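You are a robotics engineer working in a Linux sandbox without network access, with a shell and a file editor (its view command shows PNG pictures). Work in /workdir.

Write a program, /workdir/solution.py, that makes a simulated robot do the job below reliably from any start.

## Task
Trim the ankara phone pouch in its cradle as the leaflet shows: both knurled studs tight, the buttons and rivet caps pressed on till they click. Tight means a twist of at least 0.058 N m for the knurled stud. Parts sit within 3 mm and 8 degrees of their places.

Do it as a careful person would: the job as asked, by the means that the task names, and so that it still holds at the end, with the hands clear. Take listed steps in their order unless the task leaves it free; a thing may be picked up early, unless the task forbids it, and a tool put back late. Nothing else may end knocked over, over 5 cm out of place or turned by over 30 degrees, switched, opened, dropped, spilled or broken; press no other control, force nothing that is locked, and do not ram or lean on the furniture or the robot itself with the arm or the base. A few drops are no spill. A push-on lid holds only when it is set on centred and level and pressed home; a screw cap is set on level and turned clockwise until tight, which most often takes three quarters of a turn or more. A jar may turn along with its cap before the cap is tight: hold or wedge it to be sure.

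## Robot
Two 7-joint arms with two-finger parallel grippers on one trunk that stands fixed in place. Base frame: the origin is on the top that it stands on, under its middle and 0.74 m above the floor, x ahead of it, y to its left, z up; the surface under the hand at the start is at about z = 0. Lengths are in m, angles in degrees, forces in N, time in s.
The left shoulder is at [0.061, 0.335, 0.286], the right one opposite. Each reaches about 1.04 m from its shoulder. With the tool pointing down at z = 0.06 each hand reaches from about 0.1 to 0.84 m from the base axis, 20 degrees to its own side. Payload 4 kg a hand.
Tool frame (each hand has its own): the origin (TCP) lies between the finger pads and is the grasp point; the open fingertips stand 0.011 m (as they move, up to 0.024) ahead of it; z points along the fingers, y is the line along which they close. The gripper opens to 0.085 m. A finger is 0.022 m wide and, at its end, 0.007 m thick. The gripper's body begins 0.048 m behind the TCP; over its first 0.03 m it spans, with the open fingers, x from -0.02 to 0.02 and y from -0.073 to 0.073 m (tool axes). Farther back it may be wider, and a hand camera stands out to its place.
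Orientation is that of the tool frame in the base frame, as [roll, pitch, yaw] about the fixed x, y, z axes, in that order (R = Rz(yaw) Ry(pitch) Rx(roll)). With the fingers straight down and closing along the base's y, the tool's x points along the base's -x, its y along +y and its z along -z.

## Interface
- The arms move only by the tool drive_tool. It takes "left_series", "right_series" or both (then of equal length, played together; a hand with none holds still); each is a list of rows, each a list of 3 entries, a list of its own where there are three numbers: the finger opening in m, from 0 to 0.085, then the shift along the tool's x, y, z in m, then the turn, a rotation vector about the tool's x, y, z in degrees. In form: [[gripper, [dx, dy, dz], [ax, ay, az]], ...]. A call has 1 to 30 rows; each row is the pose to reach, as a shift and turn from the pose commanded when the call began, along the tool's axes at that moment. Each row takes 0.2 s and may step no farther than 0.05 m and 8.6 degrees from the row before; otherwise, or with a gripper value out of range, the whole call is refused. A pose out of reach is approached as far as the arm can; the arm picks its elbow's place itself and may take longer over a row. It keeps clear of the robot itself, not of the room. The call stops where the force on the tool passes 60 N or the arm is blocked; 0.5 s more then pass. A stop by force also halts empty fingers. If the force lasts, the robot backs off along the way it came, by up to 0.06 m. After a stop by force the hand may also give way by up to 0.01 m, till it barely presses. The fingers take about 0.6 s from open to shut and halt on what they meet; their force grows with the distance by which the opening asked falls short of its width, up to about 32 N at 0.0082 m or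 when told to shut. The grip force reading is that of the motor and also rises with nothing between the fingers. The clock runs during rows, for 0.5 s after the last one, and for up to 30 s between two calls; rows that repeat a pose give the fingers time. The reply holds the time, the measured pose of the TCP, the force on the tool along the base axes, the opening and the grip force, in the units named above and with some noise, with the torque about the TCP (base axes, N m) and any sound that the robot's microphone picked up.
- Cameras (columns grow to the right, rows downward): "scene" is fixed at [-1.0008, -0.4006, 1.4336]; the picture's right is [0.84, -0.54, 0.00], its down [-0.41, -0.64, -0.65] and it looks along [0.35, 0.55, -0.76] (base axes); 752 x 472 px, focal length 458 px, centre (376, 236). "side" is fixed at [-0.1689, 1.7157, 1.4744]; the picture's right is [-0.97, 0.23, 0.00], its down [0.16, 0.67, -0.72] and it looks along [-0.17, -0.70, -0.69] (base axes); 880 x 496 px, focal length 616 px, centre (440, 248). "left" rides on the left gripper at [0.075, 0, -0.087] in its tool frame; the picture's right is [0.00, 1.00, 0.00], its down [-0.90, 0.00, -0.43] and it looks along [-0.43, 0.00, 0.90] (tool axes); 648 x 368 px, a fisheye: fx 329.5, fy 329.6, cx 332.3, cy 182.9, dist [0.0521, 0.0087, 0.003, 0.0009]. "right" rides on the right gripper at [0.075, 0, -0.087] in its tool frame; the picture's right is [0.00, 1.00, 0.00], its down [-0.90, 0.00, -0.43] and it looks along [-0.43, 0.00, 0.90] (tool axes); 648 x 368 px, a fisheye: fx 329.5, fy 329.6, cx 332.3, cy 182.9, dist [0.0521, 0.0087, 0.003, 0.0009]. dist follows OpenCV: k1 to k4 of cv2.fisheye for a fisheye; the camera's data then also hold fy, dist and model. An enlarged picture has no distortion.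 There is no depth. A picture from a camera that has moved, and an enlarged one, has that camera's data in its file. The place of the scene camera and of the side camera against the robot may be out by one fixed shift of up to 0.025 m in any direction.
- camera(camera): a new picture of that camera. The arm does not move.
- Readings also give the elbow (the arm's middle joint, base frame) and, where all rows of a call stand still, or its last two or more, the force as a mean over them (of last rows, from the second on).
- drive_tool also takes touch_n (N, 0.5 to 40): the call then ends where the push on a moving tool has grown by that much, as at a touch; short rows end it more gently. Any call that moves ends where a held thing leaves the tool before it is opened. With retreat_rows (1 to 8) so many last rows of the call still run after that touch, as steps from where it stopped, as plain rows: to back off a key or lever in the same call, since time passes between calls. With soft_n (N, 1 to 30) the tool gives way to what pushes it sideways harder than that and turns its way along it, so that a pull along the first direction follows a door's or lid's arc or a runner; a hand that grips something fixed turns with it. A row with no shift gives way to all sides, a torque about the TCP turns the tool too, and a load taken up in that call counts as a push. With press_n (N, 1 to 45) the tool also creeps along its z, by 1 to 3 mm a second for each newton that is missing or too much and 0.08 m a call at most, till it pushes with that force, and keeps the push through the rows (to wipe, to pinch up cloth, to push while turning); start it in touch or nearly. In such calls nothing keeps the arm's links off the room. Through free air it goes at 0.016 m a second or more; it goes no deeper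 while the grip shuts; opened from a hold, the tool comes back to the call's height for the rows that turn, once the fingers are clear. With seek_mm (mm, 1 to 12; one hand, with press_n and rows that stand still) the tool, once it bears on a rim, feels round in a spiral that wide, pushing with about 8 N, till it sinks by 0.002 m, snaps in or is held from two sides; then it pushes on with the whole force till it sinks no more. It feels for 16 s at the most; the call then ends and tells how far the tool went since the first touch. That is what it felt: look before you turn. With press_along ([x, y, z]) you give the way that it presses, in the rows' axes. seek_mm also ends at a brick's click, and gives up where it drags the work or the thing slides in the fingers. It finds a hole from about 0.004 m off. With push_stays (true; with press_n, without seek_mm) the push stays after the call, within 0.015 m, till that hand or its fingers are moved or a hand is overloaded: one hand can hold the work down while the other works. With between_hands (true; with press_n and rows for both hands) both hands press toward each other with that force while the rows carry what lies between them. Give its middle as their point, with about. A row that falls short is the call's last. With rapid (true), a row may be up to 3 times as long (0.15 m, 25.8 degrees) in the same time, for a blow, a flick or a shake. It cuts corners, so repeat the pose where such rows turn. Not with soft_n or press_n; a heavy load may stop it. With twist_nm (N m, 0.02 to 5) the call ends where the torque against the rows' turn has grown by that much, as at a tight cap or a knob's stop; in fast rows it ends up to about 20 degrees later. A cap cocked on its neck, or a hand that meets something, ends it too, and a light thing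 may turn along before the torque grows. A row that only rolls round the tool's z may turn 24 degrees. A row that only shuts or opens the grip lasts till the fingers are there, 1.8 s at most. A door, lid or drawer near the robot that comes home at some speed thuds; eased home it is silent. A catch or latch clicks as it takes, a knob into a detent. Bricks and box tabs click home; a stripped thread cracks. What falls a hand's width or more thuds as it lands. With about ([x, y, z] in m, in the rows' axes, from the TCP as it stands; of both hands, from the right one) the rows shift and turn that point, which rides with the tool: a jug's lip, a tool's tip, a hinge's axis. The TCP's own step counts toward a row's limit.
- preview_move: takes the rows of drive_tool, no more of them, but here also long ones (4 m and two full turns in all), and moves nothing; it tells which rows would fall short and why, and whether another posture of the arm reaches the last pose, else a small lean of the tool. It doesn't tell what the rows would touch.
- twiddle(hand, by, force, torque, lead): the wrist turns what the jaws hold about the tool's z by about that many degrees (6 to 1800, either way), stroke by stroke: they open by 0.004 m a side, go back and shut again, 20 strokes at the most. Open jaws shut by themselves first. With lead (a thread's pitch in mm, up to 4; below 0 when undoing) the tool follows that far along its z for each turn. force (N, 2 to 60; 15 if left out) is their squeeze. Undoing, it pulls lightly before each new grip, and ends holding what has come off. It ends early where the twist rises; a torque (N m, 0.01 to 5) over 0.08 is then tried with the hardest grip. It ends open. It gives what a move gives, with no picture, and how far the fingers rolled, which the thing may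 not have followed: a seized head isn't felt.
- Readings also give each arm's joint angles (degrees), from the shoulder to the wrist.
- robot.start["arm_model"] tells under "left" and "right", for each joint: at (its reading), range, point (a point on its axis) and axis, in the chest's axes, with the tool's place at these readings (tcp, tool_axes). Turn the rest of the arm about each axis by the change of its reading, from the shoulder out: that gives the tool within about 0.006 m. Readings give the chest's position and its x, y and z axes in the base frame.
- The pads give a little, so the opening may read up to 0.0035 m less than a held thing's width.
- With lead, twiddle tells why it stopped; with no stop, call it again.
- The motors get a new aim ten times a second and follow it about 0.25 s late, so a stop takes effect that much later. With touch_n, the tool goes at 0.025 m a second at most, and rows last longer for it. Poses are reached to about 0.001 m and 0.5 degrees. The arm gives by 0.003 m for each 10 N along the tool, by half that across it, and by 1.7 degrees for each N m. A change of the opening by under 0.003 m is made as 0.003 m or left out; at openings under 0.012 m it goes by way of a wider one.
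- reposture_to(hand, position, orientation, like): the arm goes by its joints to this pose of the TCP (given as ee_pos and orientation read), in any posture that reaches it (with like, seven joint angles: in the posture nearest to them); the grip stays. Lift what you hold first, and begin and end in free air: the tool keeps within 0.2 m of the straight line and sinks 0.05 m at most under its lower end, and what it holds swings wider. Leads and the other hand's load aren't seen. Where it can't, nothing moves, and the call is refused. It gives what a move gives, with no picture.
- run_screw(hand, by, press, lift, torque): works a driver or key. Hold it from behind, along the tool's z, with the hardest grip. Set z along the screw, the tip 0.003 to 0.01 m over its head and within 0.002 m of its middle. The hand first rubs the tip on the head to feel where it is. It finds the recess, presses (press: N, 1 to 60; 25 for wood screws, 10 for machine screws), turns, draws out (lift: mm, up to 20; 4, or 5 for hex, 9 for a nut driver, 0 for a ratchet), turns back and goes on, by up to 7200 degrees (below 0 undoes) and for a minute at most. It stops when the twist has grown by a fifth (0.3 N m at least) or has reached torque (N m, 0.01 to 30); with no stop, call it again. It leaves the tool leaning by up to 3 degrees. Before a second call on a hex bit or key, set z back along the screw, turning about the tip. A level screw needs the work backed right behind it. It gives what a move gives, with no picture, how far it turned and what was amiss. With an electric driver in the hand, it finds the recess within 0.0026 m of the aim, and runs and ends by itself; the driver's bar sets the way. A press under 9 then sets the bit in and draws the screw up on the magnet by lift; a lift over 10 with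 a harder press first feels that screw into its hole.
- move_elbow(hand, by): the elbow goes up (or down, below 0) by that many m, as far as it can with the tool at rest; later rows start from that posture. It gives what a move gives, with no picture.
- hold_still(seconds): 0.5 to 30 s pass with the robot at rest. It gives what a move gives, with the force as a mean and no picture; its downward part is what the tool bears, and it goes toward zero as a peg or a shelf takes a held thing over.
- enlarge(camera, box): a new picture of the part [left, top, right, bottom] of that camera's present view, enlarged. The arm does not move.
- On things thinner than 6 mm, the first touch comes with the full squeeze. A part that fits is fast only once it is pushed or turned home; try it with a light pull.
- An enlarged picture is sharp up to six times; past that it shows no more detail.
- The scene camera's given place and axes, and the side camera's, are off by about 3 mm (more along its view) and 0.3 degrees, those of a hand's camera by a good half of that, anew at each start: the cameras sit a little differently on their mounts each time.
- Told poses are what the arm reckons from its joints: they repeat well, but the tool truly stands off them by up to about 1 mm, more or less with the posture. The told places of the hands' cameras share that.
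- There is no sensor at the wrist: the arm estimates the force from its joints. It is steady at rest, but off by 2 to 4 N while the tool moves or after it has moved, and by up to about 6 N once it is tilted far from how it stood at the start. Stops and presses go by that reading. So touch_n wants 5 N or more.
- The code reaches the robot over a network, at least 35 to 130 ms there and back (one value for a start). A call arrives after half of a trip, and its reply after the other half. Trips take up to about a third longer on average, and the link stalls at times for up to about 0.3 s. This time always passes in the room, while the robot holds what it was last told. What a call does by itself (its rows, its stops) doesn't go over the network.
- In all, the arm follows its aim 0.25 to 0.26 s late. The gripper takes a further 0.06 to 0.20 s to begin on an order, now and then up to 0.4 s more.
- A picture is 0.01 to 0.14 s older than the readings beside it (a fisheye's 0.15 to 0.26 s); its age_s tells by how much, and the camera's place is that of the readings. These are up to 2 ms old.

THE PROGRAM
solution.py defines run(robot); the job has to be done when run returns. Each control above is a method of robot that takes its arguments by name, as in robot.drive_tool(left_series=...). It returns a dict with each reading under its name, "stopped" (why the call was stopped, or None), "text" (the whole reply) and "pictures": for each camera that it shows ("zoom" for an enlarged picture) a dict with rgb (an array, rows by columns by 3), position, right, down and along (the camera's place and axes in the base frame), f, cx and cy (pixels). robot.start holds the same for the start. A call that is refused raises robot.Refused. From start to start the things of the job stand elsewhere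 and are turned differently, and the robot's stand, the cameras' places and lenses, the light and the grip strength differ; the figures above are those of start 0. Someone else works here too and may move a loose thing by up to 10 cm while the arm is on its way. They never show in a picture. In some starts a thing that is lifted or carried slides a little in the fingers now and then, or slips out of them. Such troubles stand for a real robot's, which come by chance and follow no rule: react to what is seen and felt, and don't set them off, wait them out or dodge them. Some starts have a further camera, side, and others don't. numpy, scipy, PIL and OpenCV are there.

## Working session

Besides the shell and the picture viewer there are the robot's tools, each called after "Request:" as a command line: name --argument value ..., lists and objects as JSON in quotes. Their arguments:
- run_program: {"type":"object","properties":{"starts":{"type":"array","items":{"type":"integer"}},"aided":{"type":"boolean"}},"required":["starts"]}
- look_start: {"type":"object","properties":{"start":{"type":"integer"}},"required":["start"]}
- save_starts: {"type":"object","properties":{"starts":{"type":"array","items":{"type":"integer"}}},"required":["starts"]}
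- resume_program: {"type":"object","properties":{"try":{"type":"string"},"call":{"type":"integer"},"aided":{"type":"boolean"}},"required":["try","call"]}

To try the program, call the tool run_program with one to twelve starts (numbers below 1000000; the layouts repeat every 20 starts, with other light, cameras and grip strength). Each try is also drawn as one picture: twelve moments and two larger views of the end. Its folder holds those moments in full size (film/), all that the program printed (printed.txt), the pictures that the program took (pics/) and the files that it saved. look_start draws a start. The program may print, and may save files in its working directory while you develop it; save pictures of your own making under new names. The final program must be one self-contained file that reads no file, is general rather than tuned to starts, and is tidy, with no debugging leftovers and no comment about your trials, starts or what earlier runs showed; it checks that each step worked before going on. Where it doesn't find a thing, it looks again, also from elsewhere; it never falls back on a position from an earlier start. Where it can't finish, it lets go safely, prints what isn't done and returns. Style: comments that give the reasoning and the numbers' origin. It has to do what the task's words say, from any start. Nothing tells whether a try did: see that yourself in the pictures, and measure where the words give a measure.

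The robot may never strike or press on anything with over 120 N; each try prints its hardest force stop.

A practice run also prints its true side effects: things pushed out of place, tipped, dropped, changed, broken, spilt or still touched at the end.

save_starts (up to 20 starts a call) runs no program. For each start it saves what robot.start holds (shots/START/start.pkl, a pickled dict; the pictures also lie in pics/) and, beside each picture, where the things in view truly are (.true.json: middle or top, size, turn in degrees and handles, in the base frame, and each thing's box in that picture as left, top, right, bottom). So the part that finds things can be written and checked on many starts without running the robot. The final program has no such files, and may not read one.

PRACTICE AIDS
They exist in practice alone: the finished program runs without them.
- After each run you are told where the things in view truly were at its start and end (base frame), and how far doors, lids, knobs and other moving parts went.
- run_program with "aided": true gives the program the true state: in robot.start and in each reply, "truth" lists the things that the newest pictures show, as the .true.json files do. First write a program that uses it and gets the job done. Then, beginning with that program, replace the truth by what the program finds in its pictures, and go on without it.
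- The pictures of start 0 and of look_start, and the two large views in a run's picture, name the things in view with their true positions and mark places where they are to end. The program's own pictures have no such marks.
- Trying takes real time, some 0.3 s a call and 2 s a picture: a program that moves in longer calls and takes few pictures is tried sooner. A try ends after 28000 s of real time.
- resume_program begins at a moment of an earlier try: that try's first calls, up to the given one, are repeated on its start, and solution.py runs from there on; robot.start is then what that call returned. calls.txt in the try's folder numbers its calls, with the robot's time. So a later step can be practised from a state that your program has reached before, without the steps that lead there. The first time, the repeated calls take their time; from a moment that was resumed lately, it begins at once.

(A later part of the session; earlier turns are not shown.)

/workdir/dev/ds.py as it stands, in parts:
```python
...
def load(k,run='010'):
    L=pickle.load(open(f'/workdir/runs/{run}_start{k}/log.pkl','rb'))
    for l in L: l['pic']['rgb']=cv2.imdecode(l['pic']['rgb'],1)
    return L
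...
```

View /workdir/view/a.png

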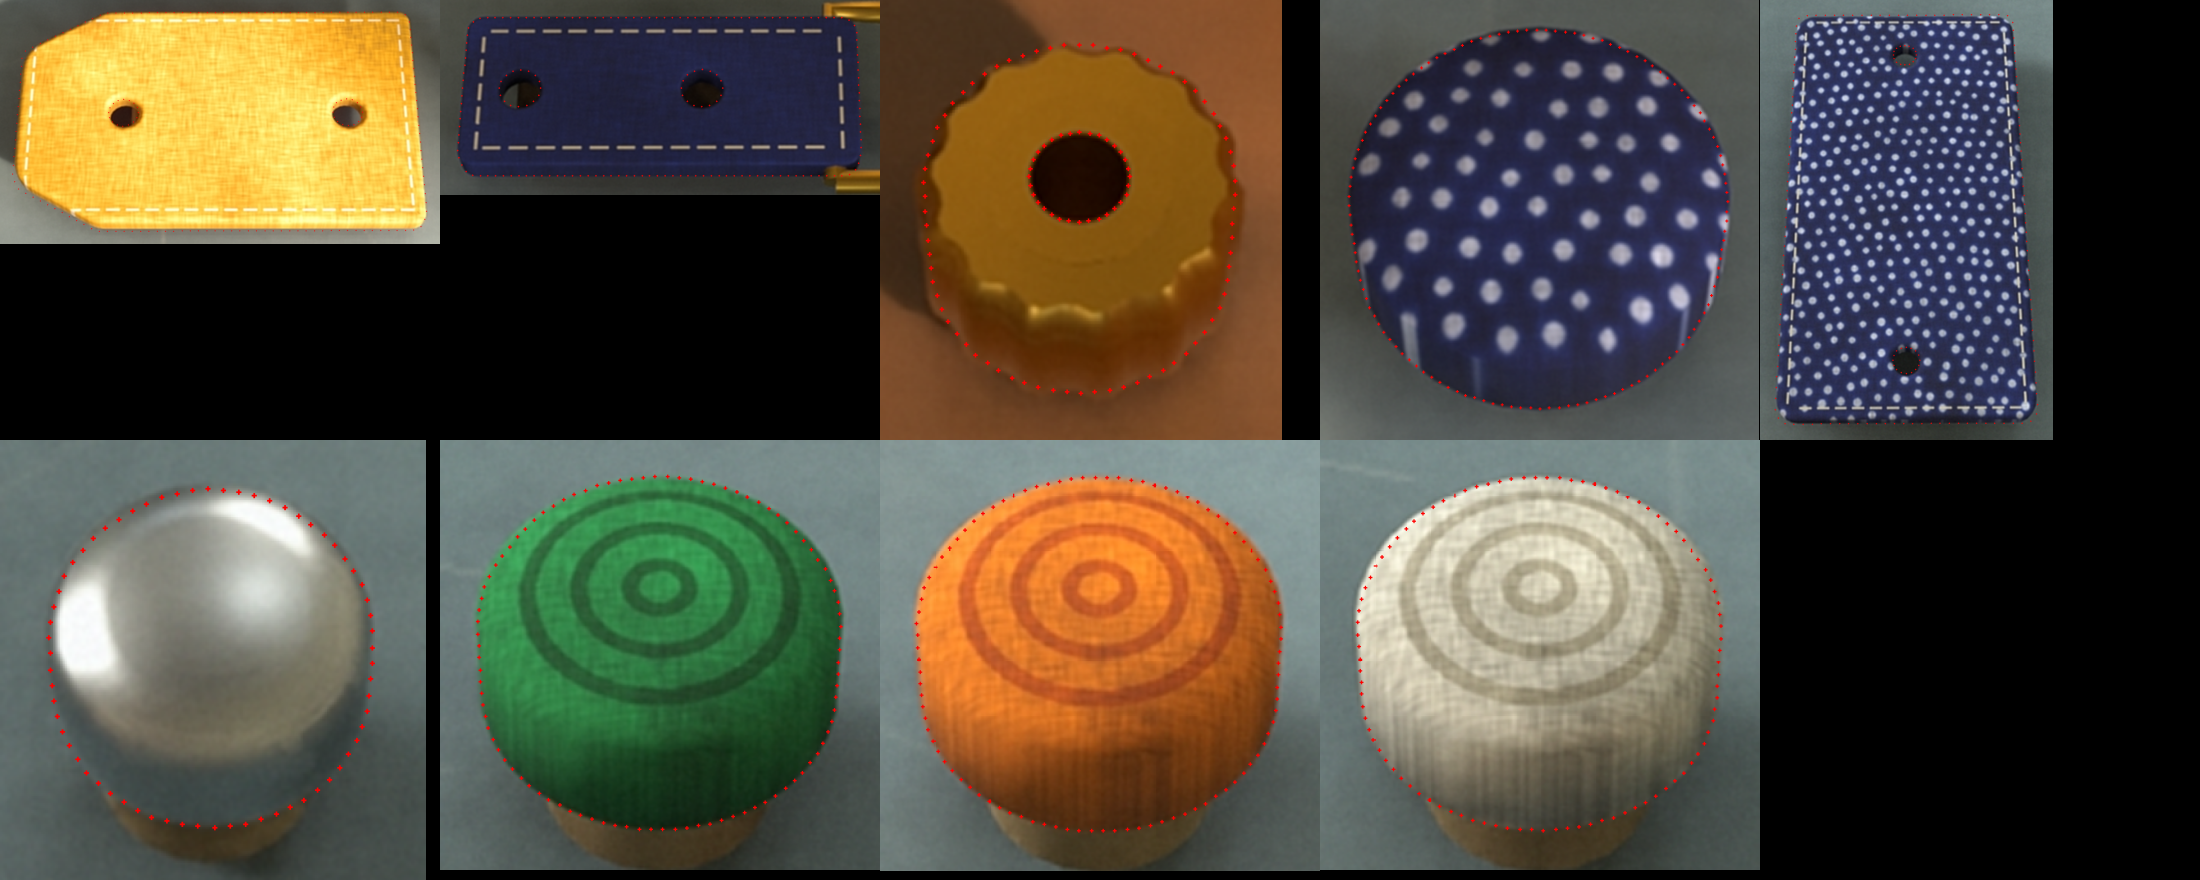

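```bash
cd /workdir && grep -h "^left" runs/010_start7/printed.txt | cut -c1-150 | sed -n '1,8p;10,11p'; grep -h "^right" runs/010_start7/printed.txt | cut -c1-150 | sed -n '3,4p;12,16p'; python3 -c "
import pickle;s=pickle.load(open('shots/0/start.pkl','rb'));m=s['arm_model']['left'];print(m['at'],m['range'],m['point'],m['axis'])
print({(tuple(round(v,2) for v in s['left_ee_pos']),tuple(round(v,2) for v in s['right_ee_pos']),round(s['left_orientation'][2])%360,round(s['right_orientation'][2])%360,round(s['left_joint angles'][6]),round(s['right_joint angles'][6])) for s in (pickle.load(open(f'shots/{i}/start.pkl','rb')) for i in range(20))})"
```

```text
left [0.33 0.45 0.3 ] 0.0 -8.0 err [ 0.1  0.1 -0.7] [47.4, -17.4, 58.7, 115.4, 14.6, 66.3, -173.8] None
left [0.33 0.45 0.3 ] 0.0 22.0 err [ 0.   0.5 -1. ] [30.7, 24.7, 70.0, 96.4, -9.1, 92.1, -137.9] None
left [0.36 0.62 0.3 ] 0.0 0.0 err [-1.  1.  0.] [0.0, 23.7, 65.1, 90.7, -21.7, 79.7, -112.6] None
left [0.296 0.28  0.157] 0.0 10.0 err [-0.3 -0.4 -0.3] [62.0, 19.1, 65.9, 128.4, -20.2, 55.5, -162.5] None
left [0.302 0.27  0.136] -90.0 0.0 err [ 0.4  0.3 -0.4] [50.7, 10.2, 42.6, 136.6, -11.7, 36.2, -89.0] None
left [0.341 0.25  0.131] -180.0 -10.0 err [-0.1  0.1 -0.1] [29.5, 20.7, 20.6, 121.3, -11.3, 49.7, -1.3] None
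left [0.384 0.44  0.103] -180.0 0.0 err [ 0.2  0.7 -0.3] [-2.7, 23.7, 21.1, 123.3, -14.3, 35.1, 33.9] None
left [0.414 0.515 0.105] -180.0 0.0 err [ 0.6  0.2 -0.5] [-11.8, 29.0, 21.9, 112.9, -15.9, 40.9, 43.3] None
left [0.299 0.46  0.102] -180.0 -14.0 err [ 0.5  1.2 -0.3] [-2.8, 25.4, 26.3, 124.5, -6.4, 44.8, 32.9] None
left [0.299 0.515 0.102] -180.0 -14.0 err [ 0.2  0.3 -0.2] [-10.8, 27.7, 26.8, 120.2, -5.5, 46.0, 40.2] None
right [ 0.33 -0.15  0.3 ] 0.0 22.0 err [-0.3 -0.2 -0.1] [22.9, 17.7, -2.8, 90.8, -8.3, 91.4, 155.4] None
right [ 0.33 -0.15  0.3 ] 0.0 -8.0 err [-0.1  0.4  0.5] [30.6, -0.8, -7.6, 109.3, 5.5, 65.4, 139.7] None
right [0.274 0.22  0.154] 0.0 0.0 err [ 0.  -0.3  0.2] [63.4, 45.8, -10.8, 66.6, 8.3, 68.2, 105.9] None
right [0.302 0.261 0.118] -90.0 0.0 err [-0.5  0.1 -0.5] [71.6, 54.4, 10.0, 55.1, -8.7, 71.2, 27.1] None
right [0.313 0.25  0.118] -180.0 0.0 err [-0.1  0.5 -0.2] [78.1, 55.1, 29.1, 57.7, -25.0, 72.5, -52.5] None
right [ 0.35 -0.3   0.25] -90.0 0.0 err [ 0.5  1.2 -0.2] [14.3, 1.6, 8.8, 116.3, -0.3, 61.9, 84.8] None
[6.28, 20.32, 44.83, 83.24, -14.33, 82.25, -141.35] [[-175.0, 175.0], [-126.0, 126.0], [-175.0, 175.0], [2.0, 145.0], [-175.0, 175.0], [-117.0, 117.0], [-175.0, 175.0]] [[0.06, 0.33, -0.1283], [0.0606, 0.3353, 0.0], [0.1339, 0.3337, 0.1973], [0.2102, 0.3207, 0.393], [0.3752, 0.4449, 0.3635], [0.4572, 0.5103, 0.3493], [0.4575, 0.5102, 0.1819]] [[0.0, 0.0, -1.0], [0.1094, 0.994, 0.0], [0.3452, -0.038, 0.9378], [-0.5796, 0.7772, 0.2449], [0.7737, 0.6192, -0.1341], [-0.6249, 0.7807, -0.0004], [0.0008, 0.0001, -1.0]]
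{((0.4, 0.51, 0.32), (0.37, 0.05, 0.26), 180, 180, -144, 130), ((0.45, 0.58, 0.3), (0.45, 0.09, 0.25), 180, 180, -138, 135), ((0.41, 0.63, 0.28), (0.38, 0.02, 0.34), 180, 180, -134, 132), ((0.42, 0.46, 0.33), (0.38, 0.0, 0.32), 180, 180, -154, 135), ((0.41, 0.52, 0.26), (0.37, 0.03, 0.29), 180, 180, -140, 132), ((0.42, 0.62, 0.26), (0.37, 0.05, 0.26), 180, 180, -135, 130), ((0.43, 0.45, 0.31), (0.45, 0.08, 0.27), 180, 180, -139, 133), ((0.47, 0.52, 0.26), (0.37, 0.05, 0.33), 180, 180, -144, 131), ((0.44, 0.52, 0.28), (0.38, 0.01, 0.35), 180, 180, -141, 134), ((0.44, 0.45, 0.34), (0.38, 0.01, 0.31), 180, 180, -154, 134), ((0.39, 0.5, 0.31), (0.37, 0.07, 0.36), 180, 180, -141, 128), ((0.45, 0.51, 0.25), (0.38, 0.04, 0.34), 180, 180, -142, 132), ((0.41, 0.48, 0.27), (0.38, 0.01, 0.34), 180, 180, -147, 133), ((0.44, 0.63, 0.31), (0.38, 0.01, 0.29), 180, 180, -135, 133), ((0.43, 0.48, 0.32), (0.37, 0.07, 0.32), 180, 180, -150, 121), ((0.39, 0.56, 0.33), (0.37, 0.07, 0.29), 180, 180, -139, 129), ((0.44, 0.56, 0.3), (0.37, 0.03, 0.3), 180, 180, -138, 133), ((0.46, 0.51, 0.33), (0.37, 0.04, 0.33), 180, 180, -141, 130), ((0.48, 0.56, 0.29), (0.37, 0.05, 0.3), 180, 180, -139, 130), ((0.38, 0.54, 0.35), (0.38, 0.0, 0.28), 180, 180, -142, 134)}
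```

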